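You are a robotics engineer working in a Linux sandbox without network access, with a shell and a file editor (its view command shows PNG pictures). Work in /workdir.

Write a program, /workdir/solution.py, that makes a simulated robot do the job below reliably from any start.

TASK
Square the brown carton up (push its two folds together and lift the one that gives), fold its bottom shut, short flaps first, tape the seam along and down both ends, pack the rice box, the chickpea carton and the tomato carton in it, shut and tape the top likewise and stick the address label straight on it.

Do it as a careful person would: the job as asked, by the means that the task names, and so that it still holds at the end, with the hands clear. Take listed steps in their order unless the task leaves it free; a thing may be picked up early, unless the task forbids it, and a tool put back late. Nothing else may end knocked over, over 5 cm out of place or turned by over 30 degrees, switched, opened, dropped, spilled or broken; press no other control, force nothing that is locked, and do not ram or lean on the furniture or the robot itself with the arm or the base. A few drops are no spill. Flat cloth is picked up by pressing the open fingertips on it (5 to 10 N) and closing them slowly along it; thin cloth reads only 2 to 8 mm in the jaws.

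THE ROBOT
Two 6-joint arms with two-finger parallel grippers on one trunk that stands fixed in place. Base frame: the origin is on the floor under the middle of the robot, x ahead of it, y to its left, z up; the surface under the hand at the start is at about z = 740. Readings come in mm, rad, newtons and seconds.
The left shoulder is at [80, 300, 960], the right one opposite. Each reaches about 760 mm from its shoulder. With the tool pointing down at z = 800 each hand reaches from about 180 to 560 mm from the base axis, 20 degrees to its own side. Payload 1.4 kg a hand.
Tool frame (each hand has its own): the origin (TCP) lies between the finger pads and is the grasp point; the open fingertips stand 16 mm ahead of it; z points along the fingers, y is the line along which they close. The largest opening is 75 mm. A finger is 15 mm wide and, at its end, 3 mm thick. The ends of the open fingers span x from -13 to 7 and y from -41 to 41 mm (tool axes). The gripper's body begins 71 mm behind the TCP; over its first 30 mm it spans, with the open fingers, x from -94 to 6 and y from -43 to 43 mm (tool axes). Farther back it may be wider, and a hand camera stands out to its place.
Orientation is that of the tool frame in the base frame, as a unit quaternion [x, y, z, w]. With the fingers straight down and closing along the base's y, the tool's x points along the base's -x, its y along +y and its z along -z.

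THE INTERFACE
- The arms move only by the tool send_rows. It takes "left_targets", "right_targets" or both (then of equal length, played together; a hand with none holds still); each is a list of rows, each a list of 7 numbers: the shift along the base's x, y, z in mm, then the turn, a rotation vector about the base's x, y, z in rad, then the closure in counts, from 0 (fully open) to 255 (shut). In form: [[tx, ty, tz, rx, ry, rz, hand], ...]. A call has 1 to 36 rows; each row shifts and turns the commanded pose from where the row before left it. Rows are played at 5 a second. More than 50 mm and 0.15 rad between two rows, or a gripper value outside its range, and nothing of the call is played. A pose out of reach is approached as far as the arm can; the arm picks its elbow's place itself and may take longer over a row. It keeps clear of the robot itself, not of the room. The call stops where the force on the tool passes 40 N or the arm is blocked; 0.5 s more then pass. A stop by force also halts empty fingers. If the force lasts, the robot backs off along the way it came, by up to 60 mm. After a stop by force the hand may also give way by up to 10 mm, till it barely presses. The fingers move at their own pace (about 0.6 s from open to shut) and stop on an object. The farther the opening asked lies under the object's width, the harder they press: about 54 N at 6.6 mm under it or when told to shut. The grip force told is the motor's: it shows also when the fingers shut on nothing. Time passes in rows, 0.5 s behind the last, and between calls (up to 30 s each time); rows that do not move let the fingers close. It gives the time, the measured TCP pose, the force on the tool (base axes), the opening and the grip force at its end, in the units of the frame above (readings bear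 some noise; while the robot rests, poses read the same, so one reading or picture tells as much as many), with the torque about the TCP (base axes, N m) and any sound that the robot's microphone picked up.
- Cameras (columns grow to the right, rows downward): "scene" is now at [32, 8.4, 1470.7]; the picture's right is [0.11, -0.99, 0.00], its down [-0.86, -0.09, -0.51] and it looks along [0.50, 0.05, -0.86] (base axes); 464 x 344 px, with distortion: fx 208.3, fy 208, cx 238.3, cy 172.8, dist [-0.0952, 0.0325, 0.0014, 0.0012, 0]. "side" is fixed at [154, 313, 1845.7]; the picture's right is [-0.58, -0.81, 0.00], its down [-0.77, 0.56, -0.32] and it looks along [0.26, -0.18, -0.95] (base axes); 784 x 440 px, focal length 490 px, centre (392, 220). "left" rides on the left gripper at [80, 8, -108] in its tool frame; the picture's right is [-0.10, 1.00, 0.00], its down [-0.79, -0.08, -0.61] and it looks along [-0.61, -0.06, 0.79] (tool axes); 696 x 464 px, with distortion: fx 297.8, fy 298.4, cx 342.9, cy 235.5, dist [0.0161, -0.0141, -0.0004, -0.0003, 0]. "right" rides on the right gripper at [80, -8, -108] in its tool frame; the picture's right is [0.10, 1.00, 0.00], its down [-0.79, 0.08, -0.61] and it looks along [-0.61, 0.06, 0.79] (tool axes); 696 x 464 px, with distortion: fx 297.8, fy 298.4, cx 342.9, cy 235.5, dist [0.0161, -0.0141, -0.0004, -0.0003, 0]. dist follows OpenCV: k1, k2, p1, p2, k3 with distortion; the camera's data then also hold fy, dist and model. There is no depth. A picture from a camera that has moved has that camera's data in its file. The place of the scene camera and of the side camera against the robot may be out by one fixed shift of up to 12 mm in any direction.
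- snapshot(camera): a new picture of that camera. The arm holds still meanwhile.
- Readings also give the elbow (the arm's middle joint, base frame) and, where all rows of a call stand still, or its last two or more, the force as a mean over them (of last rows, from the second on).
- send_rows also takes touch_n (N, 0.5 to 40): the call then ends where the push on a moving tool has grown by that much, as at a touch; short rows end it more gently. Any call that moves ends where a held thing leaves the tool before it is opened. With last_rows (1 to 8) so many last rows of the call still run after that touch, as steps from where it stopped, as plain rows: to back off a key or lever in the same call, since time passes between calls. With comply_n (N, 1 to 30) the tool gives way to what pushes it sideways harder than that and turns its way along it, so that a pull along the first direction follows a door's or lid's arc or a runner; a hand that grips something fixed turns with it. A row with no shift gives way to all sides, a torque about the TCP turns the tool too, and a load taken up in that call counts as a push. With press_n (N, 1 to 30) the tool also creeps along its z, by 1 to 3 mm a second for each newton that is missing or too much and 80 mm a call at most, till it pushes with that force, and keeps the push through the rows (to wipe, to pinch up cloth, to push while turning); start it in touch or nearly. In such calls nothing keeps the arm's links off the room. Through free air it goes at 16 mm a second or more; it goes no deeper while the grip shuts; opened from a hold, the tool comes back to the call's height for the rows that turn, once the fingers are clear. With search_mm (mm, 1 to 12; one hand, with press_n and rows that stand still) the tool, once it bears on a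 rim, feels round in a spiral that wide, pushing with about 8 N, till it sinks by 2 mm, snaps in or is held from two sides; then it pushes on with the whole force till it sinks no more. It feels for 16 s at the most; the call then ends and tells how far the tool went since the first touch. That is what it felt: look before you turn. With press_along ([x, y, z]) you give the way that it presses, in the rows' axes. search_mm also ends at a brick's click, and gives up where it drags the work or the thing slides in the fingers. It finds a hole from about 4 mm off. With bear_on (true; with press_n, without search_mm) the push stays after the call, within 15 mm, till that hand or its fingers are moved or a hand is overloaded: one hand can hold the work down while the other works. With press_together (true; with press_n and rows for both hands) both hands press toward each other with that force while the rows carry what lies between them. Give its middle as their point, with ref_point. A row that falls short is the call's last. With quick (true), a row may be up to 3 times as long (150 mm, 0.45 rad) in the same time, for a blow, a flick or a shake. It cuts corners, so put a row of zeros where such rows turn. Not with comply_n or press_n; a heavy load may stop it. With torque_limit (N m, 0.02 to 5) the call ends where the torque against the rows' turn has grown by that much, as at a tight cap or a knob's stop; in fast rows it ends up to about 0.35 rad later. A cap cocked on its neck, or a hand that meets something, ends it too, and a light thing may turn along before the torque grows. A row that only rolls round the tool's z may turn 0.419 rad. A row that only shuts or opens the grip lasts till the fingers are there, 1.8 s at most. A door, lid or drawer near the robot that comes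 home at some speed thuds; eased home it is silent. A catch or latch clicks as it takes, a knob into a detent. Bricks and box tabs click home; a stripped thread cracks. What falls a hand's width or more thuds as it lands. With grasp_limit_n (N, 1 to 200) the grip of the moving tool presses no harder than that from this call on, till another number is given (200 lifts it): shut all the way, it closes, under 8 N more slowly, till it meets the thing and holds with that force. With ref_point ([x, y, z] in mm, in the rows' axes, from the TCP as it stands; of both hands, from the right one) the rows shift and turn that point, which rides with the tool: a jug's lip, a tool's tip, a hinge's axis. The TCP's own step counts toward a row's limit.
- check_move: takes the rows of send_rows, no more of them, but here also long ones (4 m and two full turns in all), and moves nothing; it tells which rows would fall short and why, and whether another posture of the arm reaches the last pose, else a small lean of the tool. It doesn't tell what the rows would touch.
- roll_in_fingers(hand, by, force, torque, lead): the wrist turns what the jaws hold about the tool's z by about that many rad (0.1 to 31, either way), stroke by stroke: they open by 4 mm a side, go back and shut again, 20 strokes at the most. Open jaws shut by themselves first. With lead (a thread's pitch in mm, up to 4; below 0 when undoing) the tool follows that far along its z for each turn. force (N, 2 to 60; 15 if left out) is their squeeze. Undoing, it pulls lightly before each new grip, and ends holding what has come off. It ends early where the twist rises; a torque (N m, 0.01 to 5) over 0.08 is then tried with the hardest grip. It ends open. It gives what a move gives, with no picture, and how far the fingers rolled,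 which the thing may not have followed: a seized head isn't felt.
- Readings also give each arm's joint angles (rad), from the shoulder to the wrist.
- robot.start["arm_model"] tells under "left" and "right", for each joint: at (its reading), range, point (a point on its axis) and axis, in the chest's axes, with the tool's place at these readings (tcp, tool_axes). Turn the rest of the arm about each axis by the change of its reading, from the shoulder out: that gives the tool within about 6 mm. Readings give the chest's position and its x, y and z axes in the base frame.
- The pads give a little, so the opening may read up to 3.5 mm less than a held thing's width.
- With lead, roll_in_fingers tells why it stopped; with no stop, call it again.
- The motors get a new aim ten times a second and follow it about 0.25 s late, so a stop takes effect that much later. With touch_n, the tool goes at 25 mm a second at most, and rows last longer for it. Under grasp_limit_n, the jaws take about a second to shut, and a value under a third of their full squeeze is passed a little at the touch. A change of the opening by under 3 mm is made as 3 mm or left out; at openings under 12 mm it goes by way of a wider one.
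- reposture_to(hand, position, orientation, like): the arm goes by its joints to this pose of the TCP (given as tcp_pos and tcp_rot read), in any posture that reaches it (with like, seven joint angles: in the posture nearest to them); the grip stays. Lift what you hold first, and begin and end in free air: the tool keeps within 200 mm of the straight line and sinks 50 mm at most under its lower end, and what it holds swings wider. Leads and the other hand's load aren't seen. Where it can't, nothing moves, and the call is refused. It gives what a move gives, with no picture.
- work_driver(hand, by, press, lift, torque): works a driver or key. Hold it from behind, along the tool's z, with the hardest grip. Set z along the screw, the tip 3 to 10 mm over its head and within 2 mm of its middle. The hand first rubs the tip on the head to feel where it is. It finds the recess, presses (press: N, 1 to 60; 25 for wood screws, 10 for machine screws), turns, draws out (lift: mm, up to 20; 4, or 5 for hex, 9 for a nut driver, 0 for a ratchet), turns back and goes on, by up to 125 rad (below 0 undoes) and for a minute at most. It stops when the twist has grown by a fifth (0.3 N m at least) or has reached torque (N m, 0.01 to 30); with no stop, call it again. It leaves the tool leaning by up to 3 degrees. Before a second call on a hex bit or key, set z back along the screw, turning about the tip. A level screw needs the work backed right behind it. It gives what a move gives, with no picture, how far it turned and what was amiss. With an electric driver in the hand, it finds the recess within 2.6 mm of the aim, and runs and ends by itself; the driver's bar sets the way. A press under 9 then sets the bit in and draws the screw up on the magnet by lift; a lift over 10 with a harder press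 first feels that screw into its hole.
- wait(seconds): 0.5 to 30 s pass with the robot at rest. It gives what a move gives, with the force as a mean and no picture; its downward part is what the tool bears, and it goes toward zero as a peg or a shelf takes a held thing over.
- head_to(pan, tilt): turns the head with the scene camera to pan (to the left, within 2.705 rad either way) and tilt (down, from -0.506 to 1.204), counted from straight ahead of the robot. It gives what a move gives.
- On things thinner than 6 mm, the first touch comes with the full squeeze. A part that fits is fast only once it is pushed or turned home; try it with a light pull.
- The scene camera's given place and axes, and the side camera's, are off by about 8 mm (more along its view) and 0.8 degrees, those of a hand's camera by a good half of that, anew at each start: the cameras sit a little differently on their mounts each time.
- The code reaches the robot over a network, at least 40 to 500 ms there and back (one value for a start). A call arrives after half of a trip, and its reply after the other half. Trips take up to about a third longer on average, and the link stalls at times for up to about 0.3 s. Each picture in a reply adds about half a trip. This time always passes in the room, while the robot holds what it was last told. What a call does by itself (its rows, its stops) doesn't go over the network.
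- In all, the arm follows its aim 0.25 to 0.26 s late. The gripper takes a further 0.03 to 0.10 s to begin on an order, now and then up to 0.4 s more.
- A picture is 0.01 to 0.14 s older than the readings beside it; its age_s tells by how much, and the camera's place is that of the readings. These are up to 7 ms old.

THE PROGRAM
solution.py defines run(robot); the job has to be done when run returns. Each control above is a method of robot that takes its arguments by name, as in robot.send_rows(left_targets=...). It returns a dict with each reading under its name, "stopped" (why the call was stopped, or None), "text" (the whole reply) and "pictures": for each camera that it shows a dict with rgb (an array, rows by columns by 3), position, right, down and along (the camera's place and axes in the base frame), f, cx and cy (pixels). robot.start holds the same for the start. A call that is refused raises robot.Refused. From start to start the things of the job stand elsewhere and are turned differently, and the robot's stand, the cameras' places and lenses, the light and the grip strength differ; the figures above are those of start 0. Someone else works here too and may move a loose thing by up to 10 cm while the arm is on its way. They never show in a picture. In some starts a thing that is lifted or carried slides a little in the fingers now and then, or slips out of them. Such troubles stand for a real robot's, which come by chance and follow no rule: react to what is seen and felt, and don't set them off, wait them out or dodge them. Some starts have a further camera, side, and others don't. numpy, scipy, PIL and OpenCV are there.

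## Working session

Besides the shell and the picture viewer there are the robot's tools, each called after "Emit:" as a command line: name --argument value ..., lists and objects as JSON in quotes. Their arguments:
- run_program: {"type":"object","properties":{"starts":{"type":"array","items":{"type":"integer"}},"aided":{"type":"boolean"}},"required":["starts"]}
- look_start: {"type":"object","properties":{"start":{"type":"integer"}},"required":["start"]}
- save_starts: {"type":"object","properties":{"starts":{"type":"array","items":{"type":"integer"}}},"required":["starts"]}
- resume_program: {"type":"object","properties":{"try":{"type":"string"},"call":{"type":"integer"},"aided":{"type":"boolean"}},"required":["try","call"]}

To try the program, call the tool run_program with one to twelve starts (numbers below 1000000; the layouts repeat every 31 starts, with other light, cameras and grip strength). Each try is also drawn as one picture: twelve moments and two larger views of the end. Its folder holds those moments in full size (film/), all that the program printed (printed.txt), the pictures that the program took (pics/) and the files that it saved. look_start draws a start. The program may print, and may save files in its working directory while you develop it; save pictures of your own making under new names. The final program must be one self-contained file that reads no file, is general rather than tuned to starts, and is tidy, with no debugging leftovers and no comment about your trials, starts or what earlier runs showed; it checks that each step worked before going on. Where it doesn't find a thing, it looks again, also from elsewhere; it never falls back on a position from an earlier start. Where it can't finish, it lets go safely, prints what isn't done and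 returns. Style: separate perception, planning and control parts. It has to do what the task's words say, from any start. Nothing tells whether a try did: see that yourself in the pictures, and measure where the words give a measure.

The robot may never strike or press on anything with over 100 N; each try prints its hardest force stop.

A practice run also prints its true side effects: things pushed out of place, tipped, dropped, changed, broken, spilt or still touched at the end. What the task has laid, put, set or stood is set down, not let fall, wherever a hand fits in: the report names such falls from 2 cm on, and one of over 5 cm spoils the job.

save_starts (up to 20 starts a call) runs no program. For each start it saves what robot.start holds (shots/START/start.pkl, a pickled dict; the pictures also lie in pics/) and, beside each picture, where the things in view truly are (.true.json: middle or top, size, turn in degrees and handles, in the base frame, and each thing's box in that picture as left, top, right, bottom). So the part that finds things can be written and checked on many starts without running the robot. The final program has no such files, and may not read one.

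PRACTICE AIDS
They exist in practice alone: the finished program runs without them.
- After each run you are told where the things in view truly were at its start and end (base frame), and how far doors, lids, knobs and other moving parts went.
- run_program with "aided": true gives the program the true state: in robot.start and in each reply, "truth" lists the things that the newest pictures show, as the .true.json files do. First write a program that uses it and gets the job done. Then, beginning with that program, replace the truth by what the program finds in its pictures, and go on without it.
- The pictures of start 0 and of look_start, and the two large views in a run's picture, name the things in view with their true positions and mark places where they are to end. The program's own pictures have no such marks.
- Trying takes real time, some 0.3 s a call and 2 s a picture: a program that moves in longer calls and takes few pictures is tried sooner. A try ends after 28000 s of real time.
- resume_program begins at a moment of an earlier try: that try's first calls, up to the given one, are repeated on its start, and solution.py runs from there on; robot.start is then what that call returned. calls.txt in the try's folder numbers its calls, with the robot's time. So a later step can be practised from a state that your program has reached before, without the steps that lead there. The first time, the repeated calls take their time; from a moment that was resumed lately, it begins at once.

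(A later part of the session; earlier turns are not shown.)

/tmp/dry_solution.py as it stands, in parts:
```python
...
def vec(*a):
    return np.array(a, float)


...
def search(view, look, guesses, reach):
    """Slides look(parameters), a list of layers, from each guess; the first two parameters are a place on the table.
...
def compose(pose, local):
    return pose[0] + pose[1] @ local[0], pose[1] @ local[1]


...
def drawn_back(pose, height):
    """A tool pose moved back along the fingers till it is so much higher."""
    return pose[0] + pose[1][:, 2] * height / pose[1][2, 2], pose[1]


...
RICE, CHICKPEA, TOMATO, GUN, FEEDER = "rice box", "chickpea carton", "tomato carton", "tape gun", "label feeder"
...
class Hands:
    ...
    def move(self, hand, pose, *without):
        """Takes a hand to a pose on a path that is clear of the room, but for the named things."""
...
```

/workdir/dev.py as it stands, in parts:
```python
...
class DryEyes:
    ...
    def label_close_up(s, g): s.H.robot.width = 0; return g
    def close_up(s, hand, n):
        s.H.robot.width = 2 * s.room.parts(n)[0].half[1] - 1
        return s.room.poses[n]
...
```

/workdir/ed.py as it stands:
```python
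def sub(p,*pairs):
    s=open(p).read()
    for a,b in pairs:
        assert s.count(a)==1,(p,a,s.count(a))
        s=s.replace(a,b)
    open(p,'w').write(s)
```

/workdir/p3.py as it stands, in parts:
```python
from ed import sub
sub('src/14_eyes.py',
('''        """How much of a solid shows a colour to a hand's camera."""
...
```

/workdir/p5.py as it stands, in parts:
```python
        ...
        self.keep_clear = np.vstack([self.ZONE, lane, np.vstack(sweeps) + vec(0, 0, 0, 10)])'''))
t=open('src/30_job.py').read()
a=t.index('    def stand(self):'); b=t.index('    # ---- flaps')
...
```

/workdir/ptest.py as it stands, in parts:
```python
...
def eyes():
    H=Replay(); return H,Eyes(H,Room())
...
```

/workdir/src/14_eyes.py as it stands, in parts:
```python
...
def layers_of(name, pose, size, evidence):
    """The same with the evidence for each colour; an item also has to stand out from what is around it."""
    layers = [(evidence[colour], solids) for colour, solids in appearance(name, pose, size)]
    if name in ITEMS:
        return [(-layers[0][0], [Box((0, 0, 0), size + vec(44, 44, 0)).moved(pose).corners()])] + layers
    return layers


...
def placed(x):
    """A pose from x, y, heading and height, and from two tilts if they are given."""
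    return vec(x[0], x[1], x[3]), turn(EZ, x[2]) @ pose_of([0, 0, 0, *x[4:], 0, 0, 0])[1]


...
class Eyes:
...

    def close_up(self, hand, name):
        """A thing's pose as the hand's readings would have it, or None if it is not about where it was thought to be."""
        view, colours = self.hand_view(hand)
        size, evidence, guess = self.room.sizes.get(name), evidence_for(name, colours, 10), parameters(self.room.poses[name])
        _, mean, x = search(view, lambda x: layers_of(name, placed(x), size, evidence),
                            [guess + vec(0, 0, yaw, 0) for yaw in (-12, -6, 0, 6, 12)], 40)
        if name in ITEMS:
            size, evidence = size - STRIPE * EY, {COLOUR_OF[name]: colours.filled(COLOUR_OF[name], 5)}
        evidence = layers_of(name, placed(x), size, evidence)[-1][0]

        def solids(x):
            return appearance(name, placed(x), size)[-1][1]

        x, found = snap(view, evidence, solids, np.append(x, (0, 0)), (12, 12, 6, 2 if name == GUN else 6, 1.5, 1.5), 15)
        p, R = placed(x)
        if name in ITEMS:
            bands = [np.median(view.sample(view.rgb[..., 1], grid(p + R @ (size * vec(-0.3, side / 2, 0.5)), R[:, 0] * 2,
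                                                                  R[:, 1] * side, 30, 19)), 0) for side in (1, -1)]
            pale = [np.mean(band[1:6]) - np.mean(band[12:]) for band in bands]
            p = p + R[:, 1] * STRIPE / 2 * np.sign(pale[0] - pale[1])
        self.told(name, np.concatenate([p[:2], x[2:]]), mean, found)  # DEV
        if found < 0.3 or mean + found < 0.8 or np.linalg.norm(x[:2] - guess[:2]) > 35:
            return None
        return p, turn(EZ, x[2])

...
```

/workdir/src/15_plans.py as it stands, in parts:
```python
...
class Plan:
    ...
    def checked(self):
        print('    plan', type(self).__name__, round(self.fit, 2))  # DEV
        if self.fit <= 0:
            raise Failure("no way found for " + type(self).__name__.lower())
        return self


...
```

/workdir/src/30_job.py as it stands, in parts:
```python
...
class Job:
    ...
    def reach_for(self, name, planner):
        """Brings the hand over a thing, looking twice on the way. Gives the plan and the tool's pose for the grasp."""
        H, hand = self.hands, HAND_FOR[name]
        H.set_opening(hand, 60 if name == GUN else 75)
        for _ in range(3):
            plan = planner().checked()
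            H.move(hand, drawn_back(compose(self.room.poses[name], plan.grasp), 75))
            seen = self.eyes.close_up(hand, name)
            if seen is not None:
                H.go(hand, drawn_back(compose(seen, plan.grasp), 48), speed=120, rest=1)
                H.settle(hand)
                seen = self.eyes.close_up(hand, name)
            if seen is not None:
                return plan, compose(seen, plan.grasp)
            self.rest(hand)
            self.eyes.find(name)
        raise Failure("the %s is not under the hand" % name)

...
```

```bash
cd /workdir; cp -r src src_v9; python3 - <<'E'
from ed import sub
sub('src/14_eyes.py',
('''    def close_up(self, hand, name):
        """A thing's pose as the hand's readings would have it, or None if it is not about where it was thought to be."""''',
'''    def close_up(self, hand, name, within):
        """A thing's pose as the hand's readings would have it, or None if it is not so near to where it was thought to be."""'''),
('''        _, mean, x = search(view, lambda x: layers_of(name, placed(x), size, evidence),
                            [guess + vec(0, 0, yaw, 0) for yaw in (-12, -6, 0, 6, 12)], 40)
''','''        heights, leeway = (range(-21, 22, 7), (8, 2.5, 2.5)) if name == GUN else ((0,), (6, 1.5, 1.5))
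        _, mean, x = search(view, lambda x: layers_of(name, placed(x), size, evidence),
                            [guess + vec(0, 0, yaw, height) for yaw in (-12, -6, 0, 6, 12) for height in heights], 40)
'''),
('(12, 12, 6, 2 if name == GUN else 6, 1.5, 1.5), 15)','(12, 12, 6, *leeway), 15)'),
('mean + found < 0.8 or np.linalg.norm(x[:2] - guess[:2]) > 35','mean + found < 0.8 or np.linalg.norm(x[:2] - guess[:2]) > within'))
sub('src/30_job.py',
('''        for _ in range(3):
            plan = planner().checked()
            H.move(hand, drawn_back(compose(self.room.poses[name], plan.grasp), 75))
            seen = self.eyes.close_up(hand, name)''','''        for within in (35, 50, 50):
            plan = planner().checked()
            H.move(hand, drawn_back(compose(self.room.poses[name], plan.grasp), 75))
            seen = self.eyes.close_up(hand, name, within)'''),
('''                seen = self.eyes.close_up(hand, name)
''','''                seen = self.eyes.close_up(hand, name, within)
'''))
sub('dev.py',('def close_up(s, hand, n):','def close_up(s, hand, n, within):'))
E
for s in 223 235; do echo == $s; grep -n "saw toma\|saw tape\|MARK\|plan Park\|plan Fetch\|!!!" runs/079_start$s/log.txt | cut -c1-120 | head -50; done; sed -n 60,260p src/15_plans.py
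```

```text
== 223
1:=== MARK 0 step 0 find the things t 0
11:   saw tape [ 615 -288    7] [0.53] 
15:   saw toma [ 506 -447 -164] [0.79] ERR [ 0.6  7.  -0. ] -9
16:=== MARK 6 step 1 make room t 10
19:    plan Parking 1.0
38:    plan Parking 1.0
41:   saw toma [ 507 -458 -155] [0.87, 0.96] ERR [ 1.6 -3.6  1.5] 0
44:   saw toma [ 506 -458 -155] [0.84, 0.96] ERR [ 1.3 -4.   1.2] 0
56:   saw toma [ 402 -490 -147] [0.84] ERR [ 1.5  5.6 -0. ] 2
57:    plan Parking 1.0
60:   saw tape [ 624 -296    5] [0.77, 0.9] ERR [ 8.3 -0.3 -1. ] 0
63:   saw tape [ 623 -297    5] [0.76, 0.91] ERR [ 7.3 -1.4 -0.9] 0
75:   saw tape [ 455 -605   32] [0.76] ERR [ 0.5 10.9 -0. ] 1
76:=== MARK 48 step 2 square the carton t 95
126:=== MARK 82 step 3 stand it bottom up t 171
147:=== MARK 96 step 4 fold the short bottom flaps t 199
167:=== MARK 110 step 5 fold the long bottom flaps t 235
252:=== MARK 172 step 6 tape the bottom t 389
270:   saw tape [ 454 -605   32] [0.76] ERR [ 0.4 11.  -0. ] 1
276:   saw tape [ 453 -623   31] [0.87, 0.86] ERR [-1.3 -6.7  4.6] 0
279:   saw tape [ 452 -624   31] [0.8, 0.9] ERR [-2.2 -7.6  4.3] 0
382:   saw tape [ 453 -591   34] [0.79] ERR [ 0.7 11.4 -0. ] 1
388:=== MARK 255 step 7 turn the carton over t 568
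448:=== MARK 293 step 8 spread the short top flaps t 637
477:=== MARK 313 step 9 pack the rice box t 691
507:=== MARK 333 step 10 pack the chickpea carton t 727
537:=== MARK 353 step 11 pack the tomato carton t 765
539:   saw toma [ 403 -493 -149] [0.84] ERR [3.1 3.1 0. ] 1
540:    plan Fetching -1.0
541:!!! Failure('no way found for fetching')
545:   saw toma [ 404 -493 -149] [0.84] ERR [3.5 3.  0. ] 1
546:    plan Fetching -1.0
547:!!! Failure('no way found for fetching')
551:   saw toma [ 403 -493 -149] [0.84] ERR [3.4 3.1 0. ] 1
552:    plan Fetching -1.0
553:!!! Failure('no way found for fetching')
554:!!! tep()
== 235
1:=== MARK 0 step 0 find the things t 0
11:   saw tape [ 508 -428    2] [0.64] 
15:   saw toma [ 416 -565  -43] [0.81] ERR [ 2.  -5.3 -0. ] -8
16:=== MARK 6 step 1 make room t 8
19:    plan Parking 0.59
38:    plan Parking 0.56
57:    plan Parking 1.0
58:    plan Parking 1.0
61:   saw toma [ 413 -557  -34] [0.83, 0.87] ERR [-0.9  2.7 -5.3] 0
64:   saw toma [ 414 -558  -34] [0.83, 0.85] ERR [ 0.4  2.1 -5.4] 0
76:   saw toma [ 440 -732  -52] [0.74] ERR [-0.7 -6.7  0. ] -5
78:   saw toma [ 445 -736  -51] [0.79] ERR [  4.  -11.4  -0. ] -4
79:    plan Parking 1.0
82:   saw tape [ 508 -425    2] [0.68, 0.91] ERR [ 4.8  4.1 -8.9] 1
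85:   saw tape [ 504 -425    3] [0.63, 0.93] ERR [ 1.4  4.  -6.2] 1
97:   saw tape [ 424 -583   31] [0.75] ERR [ 3.5  1.4 -0. ] 2
99:   saw tape [ 428 -587   31] [0.7] ERR [ 6.9 -3.2 -0. ] 1
100:=== MARK 67 step 2 square the carton t 147
150:=== MARK 102 step 3 stand it bottom up t 232
171:=== MARK 116 step 4 fold the short bottom flaps t 261
191:=== MARK 130 step 5 fold the long bottom flaps t 298
276:=== MARK 192 step 6 tape the bottom t 458
294:   saw tape [ 425 -583   31] [0.75] ERR [ 3.6  1.4 -0. ] 2
296:   saw tape [ 427 -587   31] [0.7] ERR [ 6.5 -3.3 -0. ] 1
302:   saw tape [ 420 -575   30] [0.65, 0.84] ERR [-0.7  8.7  1. ] 1
305:   saw tape [ 422 -576   30] [0.68, 0.9] ERR [1.3 8.1 1.3] 1
409:   saw tape [ 429 -593   32] [0.79] ERR [ 3.6  0.1 -0. ] 1
411:   saw tape [ 432 -597   31] [0.7] ERR [ 6.8 -4.1 -0. ] 0
417:=== MARK 282 step 7 turn the carton over t 653
477:=== MARK 320 step 8 spread the short top flaps t 732
492:=== MARK 330 step 9 pack the rice box t 771
523:=== MARK 351 step 10 pack the chickpea carton t 814
553:=== MARK 371 step 11 pack the tomato carton t 853
555:   saw toma [ 447 -554 -122] [0.56] ERR [  5.6 170.6  -0. ] -76
556:    plan Fetching -0.09
557:!!! Failure('no way found for fetching')
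561:   saw toma [ 448 -554 -122] [0.57] ERR [  6.6 171.1  -0. ] -75
562:    plan Fetching -0.09
563:!!! Failure('no way found for fetching')
567:   saw toma [ 446 -556 -122] [0.57] ERR [  4.6 169.3  -0. ] -76
568:    plan Fetching -0.09
569:!!! Failure('no way found for fetching')
570:!!! tep()

# ---- things in one hand

def grasp_from_above(point, lean, yaw=0):
    """A tool pose in a lying thing's frame that closes across the thing's y; with no yaw the camera is towards -x."""
    return np.array(point, float), turn(EZ, yaw) @ turn(EY, -lean) @ frame(-EZ, EY)


TAPING_GRASP = grasp_from_above((-45, -17, -5), 0, 180)


def grasps_of(room, name):
    if name == GUN:
        return [grasp_from_above((-80, -17, -3), lean) for lean in (10, 20, 30, 0)] + [TAPING_GRASP]
    return [grasp_from_above((0, 0, room.sizes[name][2] / 2 - 12), lean, yaw) for lean in (5, 15, 25, 35) for yaw in (0, 180)]


def grasp_fitness(room, name, pose, grasp):
    tool = compose(pose, grasp)
    others = room.boxes(name, "table") if room.carton_in_way else room.boxes(name, "table", "carton")
    return fitness(HAND_FOR[name], [tool, raised(tool, 60), drawn_back(tool, 60)], 75, others)


def best_fitness(room, name, pose, grasps):
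    return max(grasp_fitness(room, name, pose, grasp) for grasp in grasps)


class Taking(Plan):
    def __init__(self, room, name, grasp):
        self.grasp, self.fit = grasp, grasp_fitness(room, name, room.poses[name], grasp)


class Moving(Plan):
    """A grasp that serves both where a thing is and where it is to go."""

    def __init__(self, room, name, place):
        self.place = place
        self.grasp = self.choose(grasps_of(room, name), lambda g: min(
            grasp_fitness(room, name, pose, g) for pose in (room.poses[name], place)))


def working_grasps(room, name):
    """The grasps by which a thing can do its part."""
    if name == GUN:
        return [TAPING_GRASP]
    upright = room.imagined(Carton((450, 0), 90, tip=270, shut=1, short=Carton.SPREAD))
    return [option[1] for option in Packing.options(upright, name) if option[0] > 0.65]


def behind_resting_arm(box):
    x, y, _ = box.corners().T
    return np.any(x < np.abs(y) / 2 - 60)


class Parking(Plan):
    """The move to the nearest place that is clear of some spheres and where a working grasp is easy, or for now any."""

    def __init__(self, room, name, working, keep_clear, for_now=False):
        taking = best_fitness(room, name, room.poses[name], grasps_of(room, name))
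        wishes = [(0.7, working, 25), (0.3, working, 25)]
        wishes += [(0.3, grasps_of(room, name), 25), (0.15, grasps_of(room, name), 14)] * for_now
        self.fit = 0.0
        for least, wanted, gap in wishes if taking > 0.05 else ():
            for place in self.places(room, name, least, wanted, keep_clear, gap):
                move = Moving(room, name, place)
                if move.fit > min(least, taking) / 2:
                    self.place, self.grasp, self.fit = place, move.grasp, move.fit
                    return

    @staticmethod
    def places(room, name, least, wanted, keep_clear, gap):
        now, hand, others = room.poses[name], HAND_FOR[name], room.boxes(name, "table")
        places = [(vec(x, SIDE[hand] * y, now[0][2]), turn(EZ, yaw))
                  for x in range(280, 660, 20) for y in range(240, 740, 20) for yaw in range(-180, 180, 15)]
        for place in sorted(places, key=lambda p: np.linalg.norm(p[0] - now[0]) + 30 * np.linalg.norm(p[1] - now[1])):
            parts = [part.moved(place) for part in room.parts(name)]
            if parts[len(parts) // 2].corners()[:, 0].min() < room.edge + 10 or any(map(behind_resting_arm, parts)):
                continue
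            grasps = [g for g in wanted if reach(hand, [compose(place, g)]) > 0.2 * least]
            if grasps and clearance(keep_clear, parts) >= gap and clearance(room.spheres(name, place), others) >= gap + 10 \
                    and best_fitness(room, name, place, grasps) > least:
                yield place


class Fetching(Plan):
    """Fingertips pressed on top of a thing slide it to where it can be grasped, by a wanted grasp if that can be."""
    PUSH, PULL = 12.0, 7.0

    def __init__(self, room, name, wanted):
        hand, (p, R), part = HAND_FOR[name], room.poses[name], room.parts(name)[name == GUN]
        top, others = p + R @ (part.centre + EZ * part.half[2]), room.boxes(name, "table")
        lying = room.spheres(name, (p, R))

        def worth(shift):
            gap = clearance(lying + np.append(shift, 0) * vec(0.4, 0.7, 1)[:, None, None], others)
            if gap < min(10, clearance(lying, others)) or top[0] + shift[0] < room.edge + 90:
                return -1.0
            return min(0.7, gap / 60 + 0.3, max(best_fitness(room, name, (p + shift, R), wanted), best_fitness(
                room, name, (p + shift, R), grasps_of(room, name)) / 2)) - np.linalg.norm(shift) / 2000

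        def path(choice):
            tool = leaning(hand, top, choice[0]) @ turn(EZ, choice[1])
            return [tool_at(tool, top + shift * k) for k in (0, 0.2, 0.6, 1.1)]

        shift = self.choose([turn(EZ, a) @ EX * d for a in range(90, 271, 15) for d in range(60, 320, 30)], worth)
        self.pull = unit(shift) * self.PULL - EZ * self.PUSH
        self.path = path(self.choose(itertools.product(range(0, 60, 5), (-90, 0, 90)), lambda c: min(0.6, fitness(
            hand, path(c) + [raised(path(c)[0], 50)], 0, others)) - c[0] / 300 + abs(c[1]) / 9000))


# ---- opening the carton

class Dragging(Plan):
    """Two fingertips pressed on the flat carton slide it over the table; it stays behind them a little."""
    LAG = 12.0

    def __init__(self, room, goal):
        way = [between(room.carton, goal, k) for k in np.linspace(0, 1 + self.LAG / room.carton.distance(goal), 6)]
        boxes, self.paths = room.boxes("table", "carton"), {}
        for hand, spots in (("left", (70, 95, 40)), ("right", (-240, -265, -200))):
            def path(choice):
                points = [c.point(choice[0], -choice[1], TABLE + 12) for c in way]
                poses = [tool_at(leaning(hand, p, choice[2]), p) for p in points]
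                return [raised(poses[0], 50)] + poses + [raised(poses[-1], 60)]

            self.paths[hand] = path(self.choose(itertools.product(spots, (0, 20, 35), (5, 12, 20)),
                                                lambda c: fitness(hand, path(c), 0, boxes) - c[2] / 200))


class Squaring(Plan):
    """Fingertip paths that raise the flat carton: the left tip at the fold that stays down, the right at the other."""
    OUTSIDE, BEYOND = 25.0, 139.0

    def __init__(self, room):
        self.carton = room.carton
        boxes = room.boxes("table", "carton")

        def score(hand, **choice):
            vars(self).update(choice)
            return fitness(hand, self.sweep(hand), 0, boxes)

        self.lean = self.choose((15, 20, 8), lambda c: score("left", lean=c))
        self.swing = self.choose(range(0, 60, 5), lambda c: score("right", swing=c))
        self.paths = {hand: self.sweep(hand) for hand in HANDS}

    def tool(self, hand, tilt):
        c = self.carton
        R = turn(c.ahead, -SIDE[hand] * tilt)
        R = R @ turn(c.left, -self.lean) if hand == "left" else turn(EZ, -self.swing) @ R
        return R @ frame(-EZ, c.left)

    def spoke(self, angle):
        """The direction of the end walls when the carton is open by that angle."""
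        return EZ * np.sin(np.radians(angle)) - self.carton.left * np.cos(np.radians(angle))

    def fold(self, hand, angle):
        c = self.carton
        low = c.point(c.LENGTH / 2, 0, TABLE)
        return low if hand == "left" else low - c.left * c.LENGTH + self.spoke(angle) * c.WIDTH + EZ * c.BOARD

    def at(self, hand, angle):
        tilts = (36, 36, 45, 45) if hand == "left" else (45, 55, 55, 45)
        return tool_at(self.tool(hand, np.interp(angle, (0, 30, 90, 120), tilts)), self.fold(hand, angle))

    def outside(self, hand):
        """Where a fingertip comes down to the table."""
        point = self.fold(hand, 0) + self.carton.left * SIDE[hand] * self.OUTSIDE
        return tool_at(self.at(hand, 0)[1], vec(point[0], point[1], TABLE))

    def squeezing(self, hand, drift, angle, force):
        """A waypoint at which the fingertips push the folds together. drift: where the fold was felt, less where it was seen."""
        line = unit(self.fold("left", angle) - self.fold("right", angle))
        p, R = self.at(hand, angle)
        if hand == "left":
            return p + drift, R, [(-line * vec(1, 1, 0) * force - EZ * (2 + 0.15 * force), TIP)]
        return p + drift - EZ * min(angle, 6), R, [(line * force, TIP)]

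    def span(self, angle):
        return np.linalg.norm(self.fold("left", angle) - self.fold("right", angle))

    def bending(self, drift, angle, force, back=0.0):
        """A waypoint at which the right fingertips bend the walls past square, so that they stay square."""
        p, R = self.at("right", angle)
        return p + drift + self.spoke(angle) * back, R, [(-(self.spoke(angle) + EZ) / 2 * force, TIP)]

    def sweep(self, hand):
        return [raised(self.outside(hand), 60), self.outside(hand)] + \
               [self.at(hand, a) for a in (0, 30, 60, 90) + (() if hand == "left" else (self.BEYOND,))]


# ---- the carton between both hands

class Clamping(Plan):
    """A way of holding the carton between both hands by its end walls, and the poses of the line between them."""
    OUTSIDE = 26.0
    SLACK = 9.0  # the hands come no closer than by this while they hold it

    def follow(self, start, goal, spot, marks):
        """Takes a spot (y, z) of the carton through marks: the share of the travel, the height and the hands' turn."""
        first, last = (c.centre + c.axes @ vec(0, *spot) - EZ * TABLE for c in (start, goal))
```

```bash
cd /workdir; sed -n 1,59p src/15_plans.py; sed -n 260,480p src/15_plans.py; sed -n 60,148p src/10_shapes.py
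```

```text
# ---------------------------------------------------------------- planning: grasps, places and paths

def fitness(hand, poses, opening, boxes, held=NOTHING):
    """1 for poses well within reach and clear of the boxes, 0 or less for those that are not."""
    margin = reach(hand, poses) / 0.2
    if margin <= 0:
        return margin
    return min(1.0, margin, clearance(spheres_at(hand, poses, opening, held), boxes) / 25)


class Plan:
    """fit: the lowest score among the choices made; the plan can be played if that is above zero.
    A plan for the carton has paths for both hands, which begin in free air with the fingers at its opening."""
    fit, opening = 1.0, 0.0

    def choose(self, candidates, score):
        top, choice = max(((score(c), c) for c in candidates), key=lambda pair: pair[0])
        self.fit = min(self.fit, top)
        return choice

    def checked(self):
        print('    plan', type(self).__name__, round(self.fit, 2))  # DEV
        if self.fit <= 0:
            raise Failure("no way found for " + type(self).__name__.lower())
        return self


def fittest(plans, enough=0.7):
    """The first plan that fits well, or else the best."""
    tried = []
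    for plan in plans:
        if plan.fit >= enough:
            return plan
        tried.append(plan)
    return max(tried, key=lambda plan: plan.fit)


def between(start, goal, k):
    """The carton on its way from one place to another."""
    return start.but(xy=start.centre + (goal.centre - start.centre) * k, psi=start.psi + (goal.psi - start.psi) * k)


def leaning(hand, point, lean):
    """A tool orientation that points down, leaning away from the arm's shoulder."""
    return turn(EZ, heading(point - ARM[hand].base)) @ turn(EY, -lean) @ frame(-EZ, EY)


def along_seam(hand, carton, tilt, lean):
    """A tool that comes from its own end of the carton, tilted from upright, with the camera outward."""
    outward = carton.left * SIDE[hand]
    return turn(carton.left, -lean) @ frame_zx(-EZ - outward * np.tan(np.radians(tilt)), outward)


def pressed(pose, force):
    """A waypoint at which the fingertips push down."""
    return pose[0], pose[1], [(-EZ * force, TIP)]


        def pose(share, height, angle):
            return (vec(*(first + (last - first) * share)[:2], TABLE + height),
                    turn(EZ, start.psi + (goal.psi - start.psi) * min(share, 1)) @ turn(EX, angle))

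        marks = np.array([(0, first[2], 0), *marks, (1, last[2], marks[-1][2])])
        travel = start.distance(start.but(xy=start.centre + last - first, psi=goal.psi))
        counts = [int(np.ceil(step.max() / 14)) or 6 for step in np.abs(np.diff(marks, axis=0)) * vec(travel, 1, 2.5)]
        self.overhang, self.ends = start.overhang(150), (pose(*marks[0]), pose(*marks[-1]))
        self.way = [pose(*mark) for a, b, n in zip(marks, marks[1:], counts) for mark in np.linspace(a, b, n + 1)[1:]][:-1]

    @property
    def paths(self):
        return {hand: [self.at(hand, self.ends[0], gap) for gap in (self.gap(hand) + 12, 8)] for hand in HANDS}

    def at(self, hand, pose, outside=0.0):
        return compose(pose, tool_at(self.tools[hand], EX * SIDE[hand] * (Carton.END + outside)))

    def gap(self, hand):
        return self.OUTSIDE + self.overhang * (hand == "right")

    def sweep(self, hand):
        return [self.at(hand, pose) for pose in self.way[::3]] + \
               [self.at(hand, self.ends[0], self.gap(hand)), self.at(hand, self.ends[1], self.OUTSIDE)]

    def spheres(self):
        return np.vstack([spheres_at(hand, self.sweep(hand), self.opening).reshape(-1, 4) for hand in HANDS])


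class Standing(Clamping):
    """Open fingers, flat on the end walls, keep the limp carton square while they carry it or stand it bottom up."""
    opening, force, SLACK = 60.0, 10.0, 17.0

    def __init__(self, room, goal):
        start, boxes, self.tools = room.carton, room.boxes("carton"), {}
        cartons = [start.but(tip=tip) for tip in np.linspace(start.tip, goal.tip, 7 if goal.tip > start.tip else 2)]

        def score(choice):
            pitch, spot, splay = choice[0], vec(0, 0, choice[1]), choice[2]
            back = turn(EX, pitch + start.tip) @ EZ
            self.follow(start, goal, spot[1:], [(k, (c.centre + c.axes @ spot)[2] - TABLE + 20, c.tip - start.tip)
                                                for k, c in zip(np.linspace(0, 1, len(cartons)), cartons)])
            for h in HANDS:
                self.tools[h] = frame_zx(-SIDE[h] * EX + back * np.tan(np.radians(splay)), -back)
            return min(min(0.5, fitness(h, self.sweep(h), self.opening, boxes)) for h in HANDS) - spot[2] / 400 - (splay - 14) / 100

        score(self.choose(itertools.product(range(85, 125, 5), (0, 20, 40), (14,)) if goal.tip > start.tip else
                          itertools.product(range(90, 130, 10), (0,), (14, 20, 26, 32)), score))


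class Carrying(Clamping):
    """Closed fingertips carry the carton, or let it swing a quarter turn, by a spot from which it hangs as it is to rest.
    The limp carton they only draw along the table."""
    SPOTS = {90: (16, 0), 180: (-13, -30), 270: (-10, 0), 360: (-13, 30)}
    LIMP_SPOTS = {0: (15, -40), 90: (0, -45)}
    TUMBLES = {(90, 180): ((0, -60), [(0.1, 165, 20), (0.35, 200, 45), (0.45, 217, 55), (0.8, 192, 55), (1.2, 176, 55)]),
               (180, 270): ((-36, 30), [(1, 100, 35), (1, 126, 60), (1, 126, 60)]),
               (360, 270): ((-36, -30), [(1, 100, -35), (1, 126, -60), (1, 126, -60)])}

    def __init__(self, room, goal):
        start, boxes, self.tools = room.carton, room.boxes("carton"), {}
        self.force = 4.0 if start.limp else 7.5 if all(name in room.poses for name in ITEMS) else 10.0
        spot = (self.LIMP_SPOTS if start.limp else self.SPOTS)[start.tip]
        height = (start.centre + start.axes @ vec(0, *spot))[2] - TABLE + (5 if start.limp else 14)
        self.follow(start, goal, *self.TUMBLES.get((start.tip, goal.tip), (spot, [(0, height, 0), (1, height, 0)])))
        for hand in HANDS:
            def score(choice):
                lean, swing = choice
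                self.tools[hand] = turn(EZ, swing) @ turn(EX, -lean) @ frame(-EZ - EX * SIDE[hand] * np.tan(np.radians(50)), EX)
                return fitness(hand, self.sweep(hand), 0, boxes) - abs(lean - 30) / 1000 - abs(swing) / 200

            swings = (0, -20, 20) if abs(start.psi - goal.psi) > 20 else (0,)
            score(self.choose(itertools.product(range(-20, 110, 10), swings), score))


def carrying(room, goal):
    """Open fingers take the limp carton if they can reach it."""
    return fittest((kind(room, goal) for kind in [Standing] * goal.limp + [Carrying]), 0.1)


class Workplace(Plan):
    """A place where the flat carton can be squared and stood up, and the spheres that have to be free for that."""
    PLACES = [((x, y), psi) for y, psi in ((0, 90), (25, 95), (55, 100), (-20, 90)) for x in (472, 455, 440, 420, 400, 380)]
    ZONE = Box((480, -70, TABLE + 22), (300, 540, 44)).spheres()  # stays free for the squared carton

    def __init__(self, room, xy, psi):
        side = self.side = Carton(xy, psi, skew=18)
        self.flat = side.but(xy=side.centre - side.left * Squaring.OUTSIDE, flat=True)
        self.standing = Carton((min(xy[0], max(435, room.edge + 92)), xy[1]), psi, tip=90)
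        room = room.imagined(room.carton, GUN, *ITEMS)
        plans = Squaring(room.imagined(self.flat)), Standing(room.imagined(side), self.standing)
        lane = np.vstack([between(room.carton, self.flat, k).box.spheres() for k in (0, 0.5, 1)])
        feeder = [part.moved(room.poses[FEEDER]) for part in FEEDER_PARTS]
        self.fit = min(plans[0].fit, 1.3 * plans[1].fit, Creasing(room.imagined(self.standing), (-22, 90, 170)).fit,
                       clearance(lane, feeder) / 15 + 0.5, (xy[0] - room.edge - 70) / 20)
        sweeps = [spheres_at(hand, plans[0].sweep(hand), 0).reshape(-1, 4) for hand in HANDS] + [plans[1].spheres()]
        self.keep_clear = np.vstack([self.ZONE, lane, np.vstack(sweeps) + vec(0, 0, 0, 10)])


class Turning(Plan):
    """Where the carton stands bottom up, lies on its side and stands upright when it is turned over in two quarters."""
    PLACES = [(x, y) for y in (0, -30, -60, -90) for x in (455, 475, 435, 495, 515, 535)]

    def __init__(self, room, xy):
        x, y = xy
        self.side = room.carton.but(xy=xy, psi=90, tip=180)
        self.first = self.side.but(xy=(max(x - 45, room.edge + 80), y), tip=90)
        self.upright = self.side.but(xy=(x - 15, y), tip=270)
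        self.fit = (x - room.edge - 140) / 20
        for start, goal in ((self.first, self.side), (self.side, self.upright), (room.carton, self.first)):
            if self.fit > 0:
                self.fit = min(self.fit, Carrying(room.imagined(start), goal).fit)


# ---- flaps

def short_flap_path(hand, carton, angles, across=0.0):
    """A closed fingertip takes a short flap through these angles."""
    return [tool_at(along_seam(hand, carton, np.interp(angle, (40, 100, 145, 175, 186), (60, 40, 22, 4, -5)), 10 - across / 5),
                    carton.on_short_flap(SIDE[hand], angle, across, 60)) for angle in angles]


class Creasing(Plan):
    """Closed fingertips fold both short flaps in, from the first angle to the last."""
    HOME = (170, 186)  # folded right against the wall, a flap springs back to level

    def __init__(self, room, angles, right_across=0.0):
        self.paths = {"left": short_flap_path("left", room.carton, angles),
                      "right": short_flap_path("right", room.carton, angles, right_across)}
        self.fit = min(fitness(hand, self.paths[hand], 0, room.boxes("carton")) for hand in HANDS)


class Spreading(Plan):
    """Closed fingertips bend both short flaps outward."""

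    def __init__(self, room):
        c, self.carton, self.paths = room.carton, room.carton, {}
        for hand in HANDS:
            R = turn(c.ahead, -SIDE[hand] * 12) @ turn(c.left, -18) @ frame(-EZ, c.left)
            poses = [tool_at(R, c.on_short_flap(SIDE[hand], angle, 0, 62)) for angle in np.linspace(30, -102, 9)]
            self.paths[hand] = [raised(poses[0], 55)] + poses
        self.fit = min(fitness(hand, self.paths[hand], 0, room.boxes("carton")) for hand in HANDS)


class Bending(Plan):
    """The left fingers pinch the end of the near (away = -1) or far (away = 1) long flap and turn it about its hinge.
    Pushed instead, an upright flap would tip the light carton over."""
    opening, ANGLES, DEPTH, OUT = 56.0, (0, 25, 50, 76), 24.0, 58.0

    def __init__(self, room, away):
        self.carton, self.away, boxes = room.carton, away, room.boxes("carton")

        def score(choice):
            self.tilt, self.roll = choice
            return fitness("left", [self.at(a) for a in self.ANGLES] + [self.at(0, 55), self.at(Carton.BENT, 55)],
                           self.opening, boxes) - self.tilt / 300 + self.roll / 50

        score(self.choose(itertools.product((0, 10, 20, 30), (1, -1)), score))
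        self.paths = {"left": [self.at(0, 55), self.at(0)]}

    def at(self, angle, back=0.0):
        c = self.carton
        point = c.on_long_flap(self.away, angle, c.LENGTH / 2 - self.DEPTH + back, self.OUT)
        inward = unit(c.on_long_flap(self.away, angle, 0, 0) - c.on_long_flap(self.away, angle, 0, 1))
        return tool_at(frame_zx(inward * np.tan(np.radians(self.tilt)) - c.left, inward * self.roll), point)


class Folding(Plan):
    """The closed left fingertips push a long flap from an angle on till it is shut."""
    FORCE = 4.5

    def __init__(self, room, away, first=36, along=80, holding=None):
        """holding: where the right hand holds a short flap down meanwhile."""
        c = self.carton = room.carton
        self.away, self.angles = away, np.arange(first, 91, 18)
        points = [c.on_long_flap(away, a, along, np.interp(a, (0, 36, 90), (64, 62, 54))) for a in self.angles]
        points = [points[0] - unit(self.push(first)) * gap for gap in (45, 22)] + points + [points[-1] + EZ * 75]
        boxes, opposite = room.boxes("carton"), c.long_flap(-away, c.long[away < 0])

        def path(choice):
            R = along_seam("left", c, choice[0], 0) @ turn(EX, -choice[1]) @ turn(EZ, choice[2])
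            return [tool_at(R, point) for point in points]

        def score(choice):
            poses = path(choice)
            margin = reach("left", poses) / 0.3
            if margin <= 0:
                return margin
            s = spheres_at("left", poses, 0)
            palm = s[:, 2 * len(FINGER):]
            gaps = [clearance(s, boxes), clearance(s[2:], [opposite]), clearance(palm, [c.body()]),
                    *[clearance(palm[k], [c.long_flap(away, a)]) for k, a in enumerate(self.angles, 2)]]
            if holding:
                gaps.append(gap_between(s[:6], spheres_at("right", [holding], 0)).min() / 2)
            return min(1.0, margin, min(gaps) / 25) - 0.3 + 0.3 * poses[0][1][:, 2] @ unit(self.push((first + 90) / 2))

        poses = path(self.choose(itertools.product((15, 30, 45, 58), (-15, 0, 15, 30, 45), (-90, -45, 0, 45, 90)), score))
        self.paths = {"left": poses[:2]}
        self.arc = [pose + ([(self.push(a), TIP)],) for a, pose in zip(self.angles, poses[2:])]

    def push(self, angle):
        return (-self.carton.ahead * self.away * np.cos(np.radians(angle)) - EZ * np.sin(np.radians(angle))) * self.FORCE

    def against(self, pose, force):
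        """Waypoints at which the right fingertips, bearing down at a pose, take up the push."""
        return [pose + ([(-self.push(a) * vec(1, 1, 0) - EZ * force, TIP)],) for a in self.angles]


class HeldFolding(Folding):
    """The same for the far flap of the empty carton, which would slide: the right fingertips press the near flap down."""

    def __init__(self, room):
        c, boxes = room.carton, room.boxes("carton")

        def path(choice):
            return [tool_at(along_seam("right", c, *choice), c.point(-55, -42, c.rim + height)) for height in (90, 45, 20, 0)]

        down = path(self.choose(itertools.product((25, 35, 45), (0, 10, 20)), lambda choice: min(0.8, fitness(
            "right", path(choice), 0, boxes)) - abs(choice[0] - 35) / 200 + choice[1] / 500))
        super().__init__(room, 1, holding=down[-1])
        self.paths["right"] = down

# Spheres (x, y, z, radius) in the tool frame; a finger's y counts outward from its pad.
FINGER = np.array([[1, 1.5, 14, 2], [-7, 2, 8, 2.5], [1, 4, 2, 5], [-15, 3, -3, 4], [-2, 7, -12, 8],
                   [-22, 6, -14, 7], [-5, 11, -28, 11], [-26, 11, -30, 11], [-46, 9, -33, 10], [-66, 9, -43, 10],
                   [-84, 9, -47, 9], [-6, 13, -45, 12], [-30, 13, -46, 12], [-55, 13, -48, 11]], float)
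PALM = np.array([[x, y, -65, 13] for x in (-7, -32, -56, -81) for y in (-30, 0, 30)]
                + [[-44, 0, z, 29] for z in (-95, -120, -145, -166)] + [[-80, 0, -88, 17]]
                + [[x, 0, -116, 9] for x in (0, 20, 40, 60)] + [[85, 0, -113, 19]], float)
NOTHING = np.zeros((0, 4))
ARM = {h: ArmModel(h) for h in HANDS}


def arm_spheres(hand, q, opening, held=NOTHING):
    """Spheres that fill a hand, what it holds, its wrist and forearm, at joint angles (any leading shape)."""
    p, R, elbow, j4, wrist = ARM[hand].links(q)
    outer = FINGER + vec(0, opening / 2, 0, 0)
    local = np.vstack([outer, outer * vec(1, -1, 1, 1), PALM, held])
    across = np.cross(EZ, wrist - ARM[hand].base)
    back = np.cross((wrist - j4) / 74, across / np.linalg.norm(across, axis=-1, keepdims=True))
    links = [wrist + 45 * back, wrist + 68 * back, (wrist + j4) / 2 + 35 * back] + \
            [j4 + (elbow - j4) * k for k in np.linspace(0, 1, 6)]
    centres = np.concatenate([p[..., None, :] + local[:, :3] @ np.swapaxes(R, -1, -2), np.stack(links, -2)], -2)
    radii = np.concatenate([local[:, 3], [33, 33, 30, 42, 42, 42, 42, 45, 48]])
    return np.concatenate([centres, np.broadcast_to(radii[:, None], centres.shape[:-1] + (1,))], -1)


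def spheres_at(hand, poses, opening, held=NOTHING):
    return arm_spheres(hand, [ARM[hand].joints(pose) for pose in poses], opening, held)


def whole_arm(hand, spheres):
    """The spheres of a hand and its forearm with those of the upper arm."""
    return np.vstack([spheres, np.linspace(spheres[-1], np.append(ARM[hand].base, 45), 6)[1:]])


def reach(hand, poses):
    """The least joint margin over these poses."""
    return min(ARM[hand].margin(*pose[:2]) for pose in poses)


def clearance(spheres, boxes):
    return min([np.min(b.distance(spheres[..., :3]) - spheres[..., 3]) for b in boxes] + [1e3])


def gap_between(one, other):
    """Least gap between two sets of spheres, for each leading index."""
    d = np.linalg.norm(one[..., :, None, :3] - other[..., None, :, :3], axis=-1)
    return np.min(d - one[..., :, None, 3] - other[..., None, :, 3], axis=(-1, -2))


def route(hand, start, end, opening, held, boxes, other, room=40.0):
    """Joint angles from start to end that keep clear of the boxes and of the other arm's spheres."""
    def gaps(q):
        s = arm_spheres(hand, q, opening, held)
        return np.stack([np.min(b.distance(s[..., :3]) - s[..., 3], -1) for b in boxes] + [gap_between(s, other)], -1)

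    def line(a, b):
        return np.linspace(a, b, int(np.abs(b - a).max() / 0.07) + 2)

    limits, ends = ARM[hand].RANGE, np.array([start, end])
    at_ends = gaps(ends) - 2

    def free(q):
        away = np.abs(q[:, None] - ends).max(-1)[..., None] * 60
        return np.all(gaps(q) >= np.minimum(room, np.min(at_ends + away, 1)), -1)

    if free(line(start, end)).all():
        return line(start, end)[1:]
    rng = np.random.default_rng(0)
    around = start + (end - start) * rng.choice([0, 0.5, 1], (420, 1))
    nodes = around + rng.normal(size=(420, 6)) * vec(0.6, 0.6, 0.6, 1, 0.7, 0.7) * rng.uniform(0.1, 1, (420, 1))
    nodes = np.clip(nodes, limits[:, 0] + 0.12, limits[:, 1] - 0.12)
    nodes = np.vstack([ends, nodes[free(nodes)]])
    cost = np.linalg.norm((nodes[:, None] - nodes) * vec(1, 1, 1, 0.6, 0.5, 0.3), axis=-1) ** 1.2 + 0.15
    passed = set()
    for _ in range(600):
        before, path = dijkstra(cost, indices=1, return_predecessors=True)[1], [0]
        if before[0] < 0:
            break
        while path[-1] != 1:
            path.append(before[path[-1]])
        for edge in zip(path, path[1:]):
            if edge not in passed and not free(line(nodes[edge[0]], nodes[edge[1]])).all():
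                cost[edge] = cost[edge[::-1]] = 0
                break
            passed.add(edge)
        else:
            return np.vstack([line(nodes[i], nodes[j])[1:] for i, j in zip(path, path[1:])])
    return route(hand, start, end, opening, held, boxes, other, room - 15) if room > 20 else None
```

```bash
cd /workdir; sed -n 480,560p src/15_plans.py; awk '/MARK .* step 3/{f=1} f' runs/079_start224/log.txt | cut -c1-250 | head -60
```

```text
        self.paths["right"] = down


def long_flap_fit(room, away):
    """How well a long flap can be bent and then pushed shut where the carton stands."""
    bent = room.imagined(room.carton.but(long=(Carton.FOLDED, Carton.BENT)))
    return min(Bending(room, away).fit, 1.5 * Folding(bent, away).fit)


class Closing(Plan):
    """A place where both long flaps can be shut and taped."""

    def __init__(self, room):
        self.carton = room.carton
        self.fit = min(long_flap_fit(room, -1), long_flap_fit(room, 1))
        if self.fit > 0:
            self.fit = min(self.fit, Taping(room).fit)


# ---- packing

class Packing(Plan):
    """An item's way over a spread short flap and down to its place near the right end, where the left flap misses it."""
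    PLACES = {RICE: (1, 0), CHICKPEA: (-1, 0), TOMATO: (0, 42)}  # the side of the carton, and the height of what lies below
    ALONG, ACROSS, TILT = -33.0, 42.0, 13.0

    def __init__(self, room, name):
        _, self.grasp, *self.choice = self.choose(
            self.options(room, name), lambda o: min(o[0], grasp_fitness(room, name, room.poses[name], o[1])))

    @classmethod
    def options(cls, room, name):
        """For each grasp: its score in the carton, the grasp, the same with the item's ends not told apart, and a pitch."""
        for lean, back in itertools.product((8, 14, 20, 26), (-15, 0, 12)):
            grasp = grasp_from_above((-back, 0, room.sizes[name][2] / 2 - 11), lean)
            fit, pitch = max((cls.inside(room, name, grasp, pitch) - pitch / 1000, pitch) for pitch in (0, 10, 20, 30))
            yield from ((fit - abs(back) / 100, turned(grasp, yaw), grasp, pitch) for yaw in (0, 180))

    @classmethod
    def way(cls, room, name, grasp, pitch):
        """The tool's poses; near a wall the item tilts so that the hand stays clear."""
        c, side, (away, floor) = room.carton, SIDE[HAND_FOR[name]], cls.PLACES[name]
        poses, over = [], 188 - floor
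        for along, across, height, nose in ((side * 190, 0, over, pitch), (side * 50, 0, over - 15, pitch),
                                            (cls.ALONG, 0.5, 70, pitch / 2), (cls.ALONG, 1, 45, 0), (cls.ALONG, 1, 0, 0)):
            R = turn(c.left, -cls.TILT * across * away) @ turn(EZ, heading(-side * c.left)) @ turn(EY, -nose)
            low = np.min(room.parts(name)[0].corners() @ R[2])
            poses.append(compose((c.point(along, across * away * cls.ACROSS, TABLE + 2 * c.BOARD + floor + height - low), R), grasp))
        return poses

    @classmethod
    def inside(cls, room, name, grasp, pitch):
        hand, way = HAND_FOR[name], cls.way(room, name, grasp, pitch)
        spheres, shell = spheres_at(hand, way, 56), room.carton.shell()
        gaps = clearance(spheres[:3], shell), clearance(spheres[3:], shell[1:3] + shell[4:])
        return min(1.0, reach(hand, way) / 0.25, min(gaps) / 15)


class Filling(Plan):
    """A place where the upright carton can be packed and shut."""
    PLACES = [(xy, 90) for xy in ((420, 0), (435, 0), (450, 0), (470, -20))]

    def __init__(self, room):
        c = self.carton = room.carton
        spread = room.imagined(c.but(short=c.SPREAD))
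        self.fit = min(Spreading(room).fit, long_flap_fit(room, 1),
                       *[max(option[0] for option in Packing.options(spread, name)) - 0.1 for name in ITEMS])


def turned(pose, yaw):
    return compose((np.zeros(3), turn(EZ, yaw)), pose)


# ---- tape and label

class Taping(Plan):
    """The gun's roller goes up the right wall, along the seam and down the left wall; the left hand steadies the carton."""
    WALL, TAIL, FIRST_NOSE = Carton.END + ROLLER_RADIUS, 50.0, -18.0
    RIGHT_WALL, TOP, LEFT_WALL = (7.0, 0), (0, 9.0), (-7.0, 0)  # the roller's push to the left and down
    PLACES = [((462, -112), 95.5), ((480, -100), 98), ((490, -90), 100)]
    ROLLER_IN_TOOL = compose(inverse(TAPING_GRASP), (ROLLER, np.eye(3)))[0]
=== MARK 82 step 3 stand it bottom up t 158
    plan Standing 0.48
 83 t163.9 | l [423 194 830] e[-0.5 -0.2 -0.2] r[0 0 0] F[0 0 1] o60.3 
 84 t167.3 | r [427 -197 830] e[0.4 -0.1 0.7] r[0 0 0] F[0 1 1] o60.1 
 85 picture scene
   moved=False tip 0 [427.7  16.2] 90.8 skew 14  (5238 0.78 0.95) (5236 0.78 0.93) ERR [ 1.6 21. ] -0.3 miss 23 bbf=0 btf=0 bw=105 fbf=0 ftf=0 lbf=0 ltf=0 lw=74 rbf=0
 86 t169.6 | l [424 164 830] e[-0.1 -0.2 1.4] r[0 0 0] F[-1 1 1] o60.3 | r [427 -130 830] e[-1.1 0.2 0.1] r[0 0 0] F[0 -2 2] o60.1 
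 87 t171.6 | l [424 152 832] e[0. 0. 0.] r[0 0 0] F[0 8 1] o60.3 | r [427 -119 831] e[0. 0. 0.] r[0 0 0] F[-1 -8 1] o60.1 
 88 t173.0 | l [427 152 858] e[0. 0. 0.] r[0 0 0] F[0 10 -1] o60.3 | r [426 -119 861] e[0. 0. 0.] r[0 0 0] F[0 -10 -1] o60.1 
 89 t174.4 | l [426 148 894] e[0. 0. 0.] r[0 0 0] F[0 11 -2] o60.3 | r [425 -122 899] e[0. 0. 0.] r[0 0 0] F[2 -12 -2] o60.1 
 90 t175.9 | l [425 144 916] e[0. 0. 0.] r[0 0 0] F[0 10 -2] o60.3 | r [424 -127 924] e[0. 0. 0.] r[0 0 0] F[0 -10 -1] o60.1 
 91 t177.4 | l [424 141 917] e[0. 0. 0.] r[0 0 0] F[0 13 -3] o60.3 | r [425 -130 925] e[0. 0. 0.] r[0 0 0] F[-1 -11  2] o60.1 
 92 t178.8 | l [423 137 898] e[0. 0. 0.] r[0 0 0] F[-1 11 -2] o60.3 | r [427 -134 907] e[0. 0. 0.] r[0 0 0] F[1 -12  1] o60.1 
 93 t180.2 | l [424 136 872] e[0. 0. 0.] r[0 0 0] F[-2 10 -1] o60.3 | r [427 -135 880] e[0. 0. 0.] r[0 0 0] F[0 -8 1] o60.1 
 94 t181.2 | l [424 136 869] e[0. 0. 0.] r[0 0 0] F[-1 10 0] o60.3 | r [427 -135 876] e[0. 0. 0.] r[0 0 0] F[-1 -9 -1] o60.1 
   spans [240 239 239 240 240 239 239 239]
 95 t183.2 | l [421 177 878] e[0.7 -5.1 4.1] r[-1 1 0] F[-1 0 1] o60.3 | r [421 -177 878] e[-3.7 5.4 -2.8] r[-1 0 1] F[-1 1 0] o60.1 
 96 picture scene
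     faces 90 0.71 0.01 -0.01
     faces 0 0.67 0.0 0.01
   C=0 tip 90 [431.3  -9.5] 91.4 skew 2  (5499 0.80 0.91) (5309 0.82 0.40) ERR [ 3.4 -4.6] 1.2 miss 2 bbf=0 btf=0 bw=92 fbf=0 ftf=0 lbf=0 ltf=0 lw=87 rbf=0 rw=87
=== MARK 96 step 4 fold the short bottom flaps t 183
    plan Creasing 1.0
 97 t191.6 | l [421 153 979] e[0.1 0.2 -1.8] r[0 0 0] F[1 0 -1] o0.0 
 98 t192.4 | l [426 146 987] e[-0.6 -0.2 -1.6] r[0 0 0] F[1 0 0] o0.0 
 99 t200.5 | r [433 -202 947] e[-0.2 -1.2 -2.1] r[0 0 0] F[0 0 0] o0.0 
100 t202.1 | r [434 -165 987] e[-0.5 -0.7 -2.2] r[0 0 -1] F[-2 0 0] o0.0 
101 picture scene
   moved=False tip 90 [432.4  -8.8] 91.6 skew 3  (5430 0.78 0.84) (5430 0.78 0.84) ERR [ 4.4 -4. ] 1.3 miss 2 bbf=0 btf=0 bw=92 fbf=0 ftf=0 lbf=0 ltf=0 lw=87 rbf=0 rw=87
102 t207.4 | l [426 86 885] e[0.4 2.1 1.9] r[0 0 -1] F[1 0 0] o0.0 | r [431 -105 885] e[0.4 -1.1 2.3] r[0 0 1] F[-1 -2 0] o0.0 
103 t209.0 | l [425 114 878] e[1.3 0.9 2.6] r[0 0 0] F[-1 1 1] o0.0 
104 picture scene
   peek [-5.1  1.2] 64.6 tilt 90 bbf=1 btf=0 bw=163 fbf=1 ftf=0 lbf=0 ltf=0 lw=16 rbf=0 rw=16
105 t210.4 | l [426 86 885] e[-1.  3.4 0.3] r[1 0 0] F[2 0 0] o0.0 
106 t212.0 | r [432 -133 878] e[0.5 -1.4 2. ] r[0 0 1] F[0 -1 -1] o0.0 
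107 picture scene
   peek [-8.9 -2.6] -3.4 tilt 90 bbf=1 btf=0 bw=162 fbf=1 ftf=0 lbf=0 ltf=0 lw=17 rbf=0 rw=17
108 t213.4 | r [431 -105 885] e[-0.7 -2.  0.6] r[-1 0 0] F[1 0 0] o0.0 
109 t216.1 | l [427 110 1040] e[0.2 0.1 -0.8] r[0 0 0] F[-2 0 0] o0.0 | r [433 -130 1040] e[-0.4 0.4 1. ] r[0 0 0] F[-1 0 -1] o0.0 
110 picture scene
   C=None tip 90 [464.1  72.8] 90.9   (527 0.10 0.34) (527 0.10 0.34) ERR [47.2 41.9] -23.2 miss 192 bbf=1 btf=0 bw=136 fbf=1 ftf=0 lbf=0 lw=43 rbf=0 rtf=0 rw=43
111 t221.4 | l [135 565 990] e[0.3 0.6 1. ] r[0 0 0] F[0 0 0] o0.0 
112 t226.8 | r [135 -565 990] e[0.6 0.8 0.1] r[0 0 0] F[1 0 0] o0.0 
113 picture scene
   C=None tip 90 [420.3  39.4] 27.4   (130 0.02 0.10) (732 0.12 0.25) (754 0.14 0.09) (111 0.03 0.16) (385 0.10 0.17) (391 0.10 0.18)  
!!! Failure('the carton is not to be seen')
114 picture scene
   C=0 tip 90 [422.4  47.6] 69.9 skew -13  (181 0.03 0.15) (1178 0.20 0.36) (2315 0.54 0.39)  
    plan Carrying 0.64
115 t233.9 | l [510 137 883] e[-0.6 0.9 0.1] r[0 0 0] F[-3 0 1] o0.0 
116 t243.2 | r [219 -45 886] e[-0.6 -1.4 0. ] r[0 0 0] F[-1 0 1] o0.0 
117 picture scene
   moved=True tip 90 [411.3  19. ] 0.8 skew 47  (2446 0.66 0.56) (2730 0.67 0.94) (2744 0.68 0.97) ERR [-1.9 -5.8] -135.8 miss 207 bbf=1 btf=0 bw=136 ftf=0 lbf=0 ltf=0 lw=43 rbf=0 rtf=0 rw=43
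118 t249.4 | l [135 565 990] e[-0.1 -1. -0.4] r[0 0 0] F[1 2 1] o0.0 
119 t256.7 | r [135 -565 990] e[0.9 -0.3 0.6] r[0 -1 0] F[0 1 -1] o0.0 
120 picture scene
   C=0 tip 90 [401.8   6.6] 6.3 skew -37  (1885 0.41 0.38) (2752 0.67 0.97)  
    plan Carrying -6.99
!!! Failure('no way found for carrying')
121 picture scene
```

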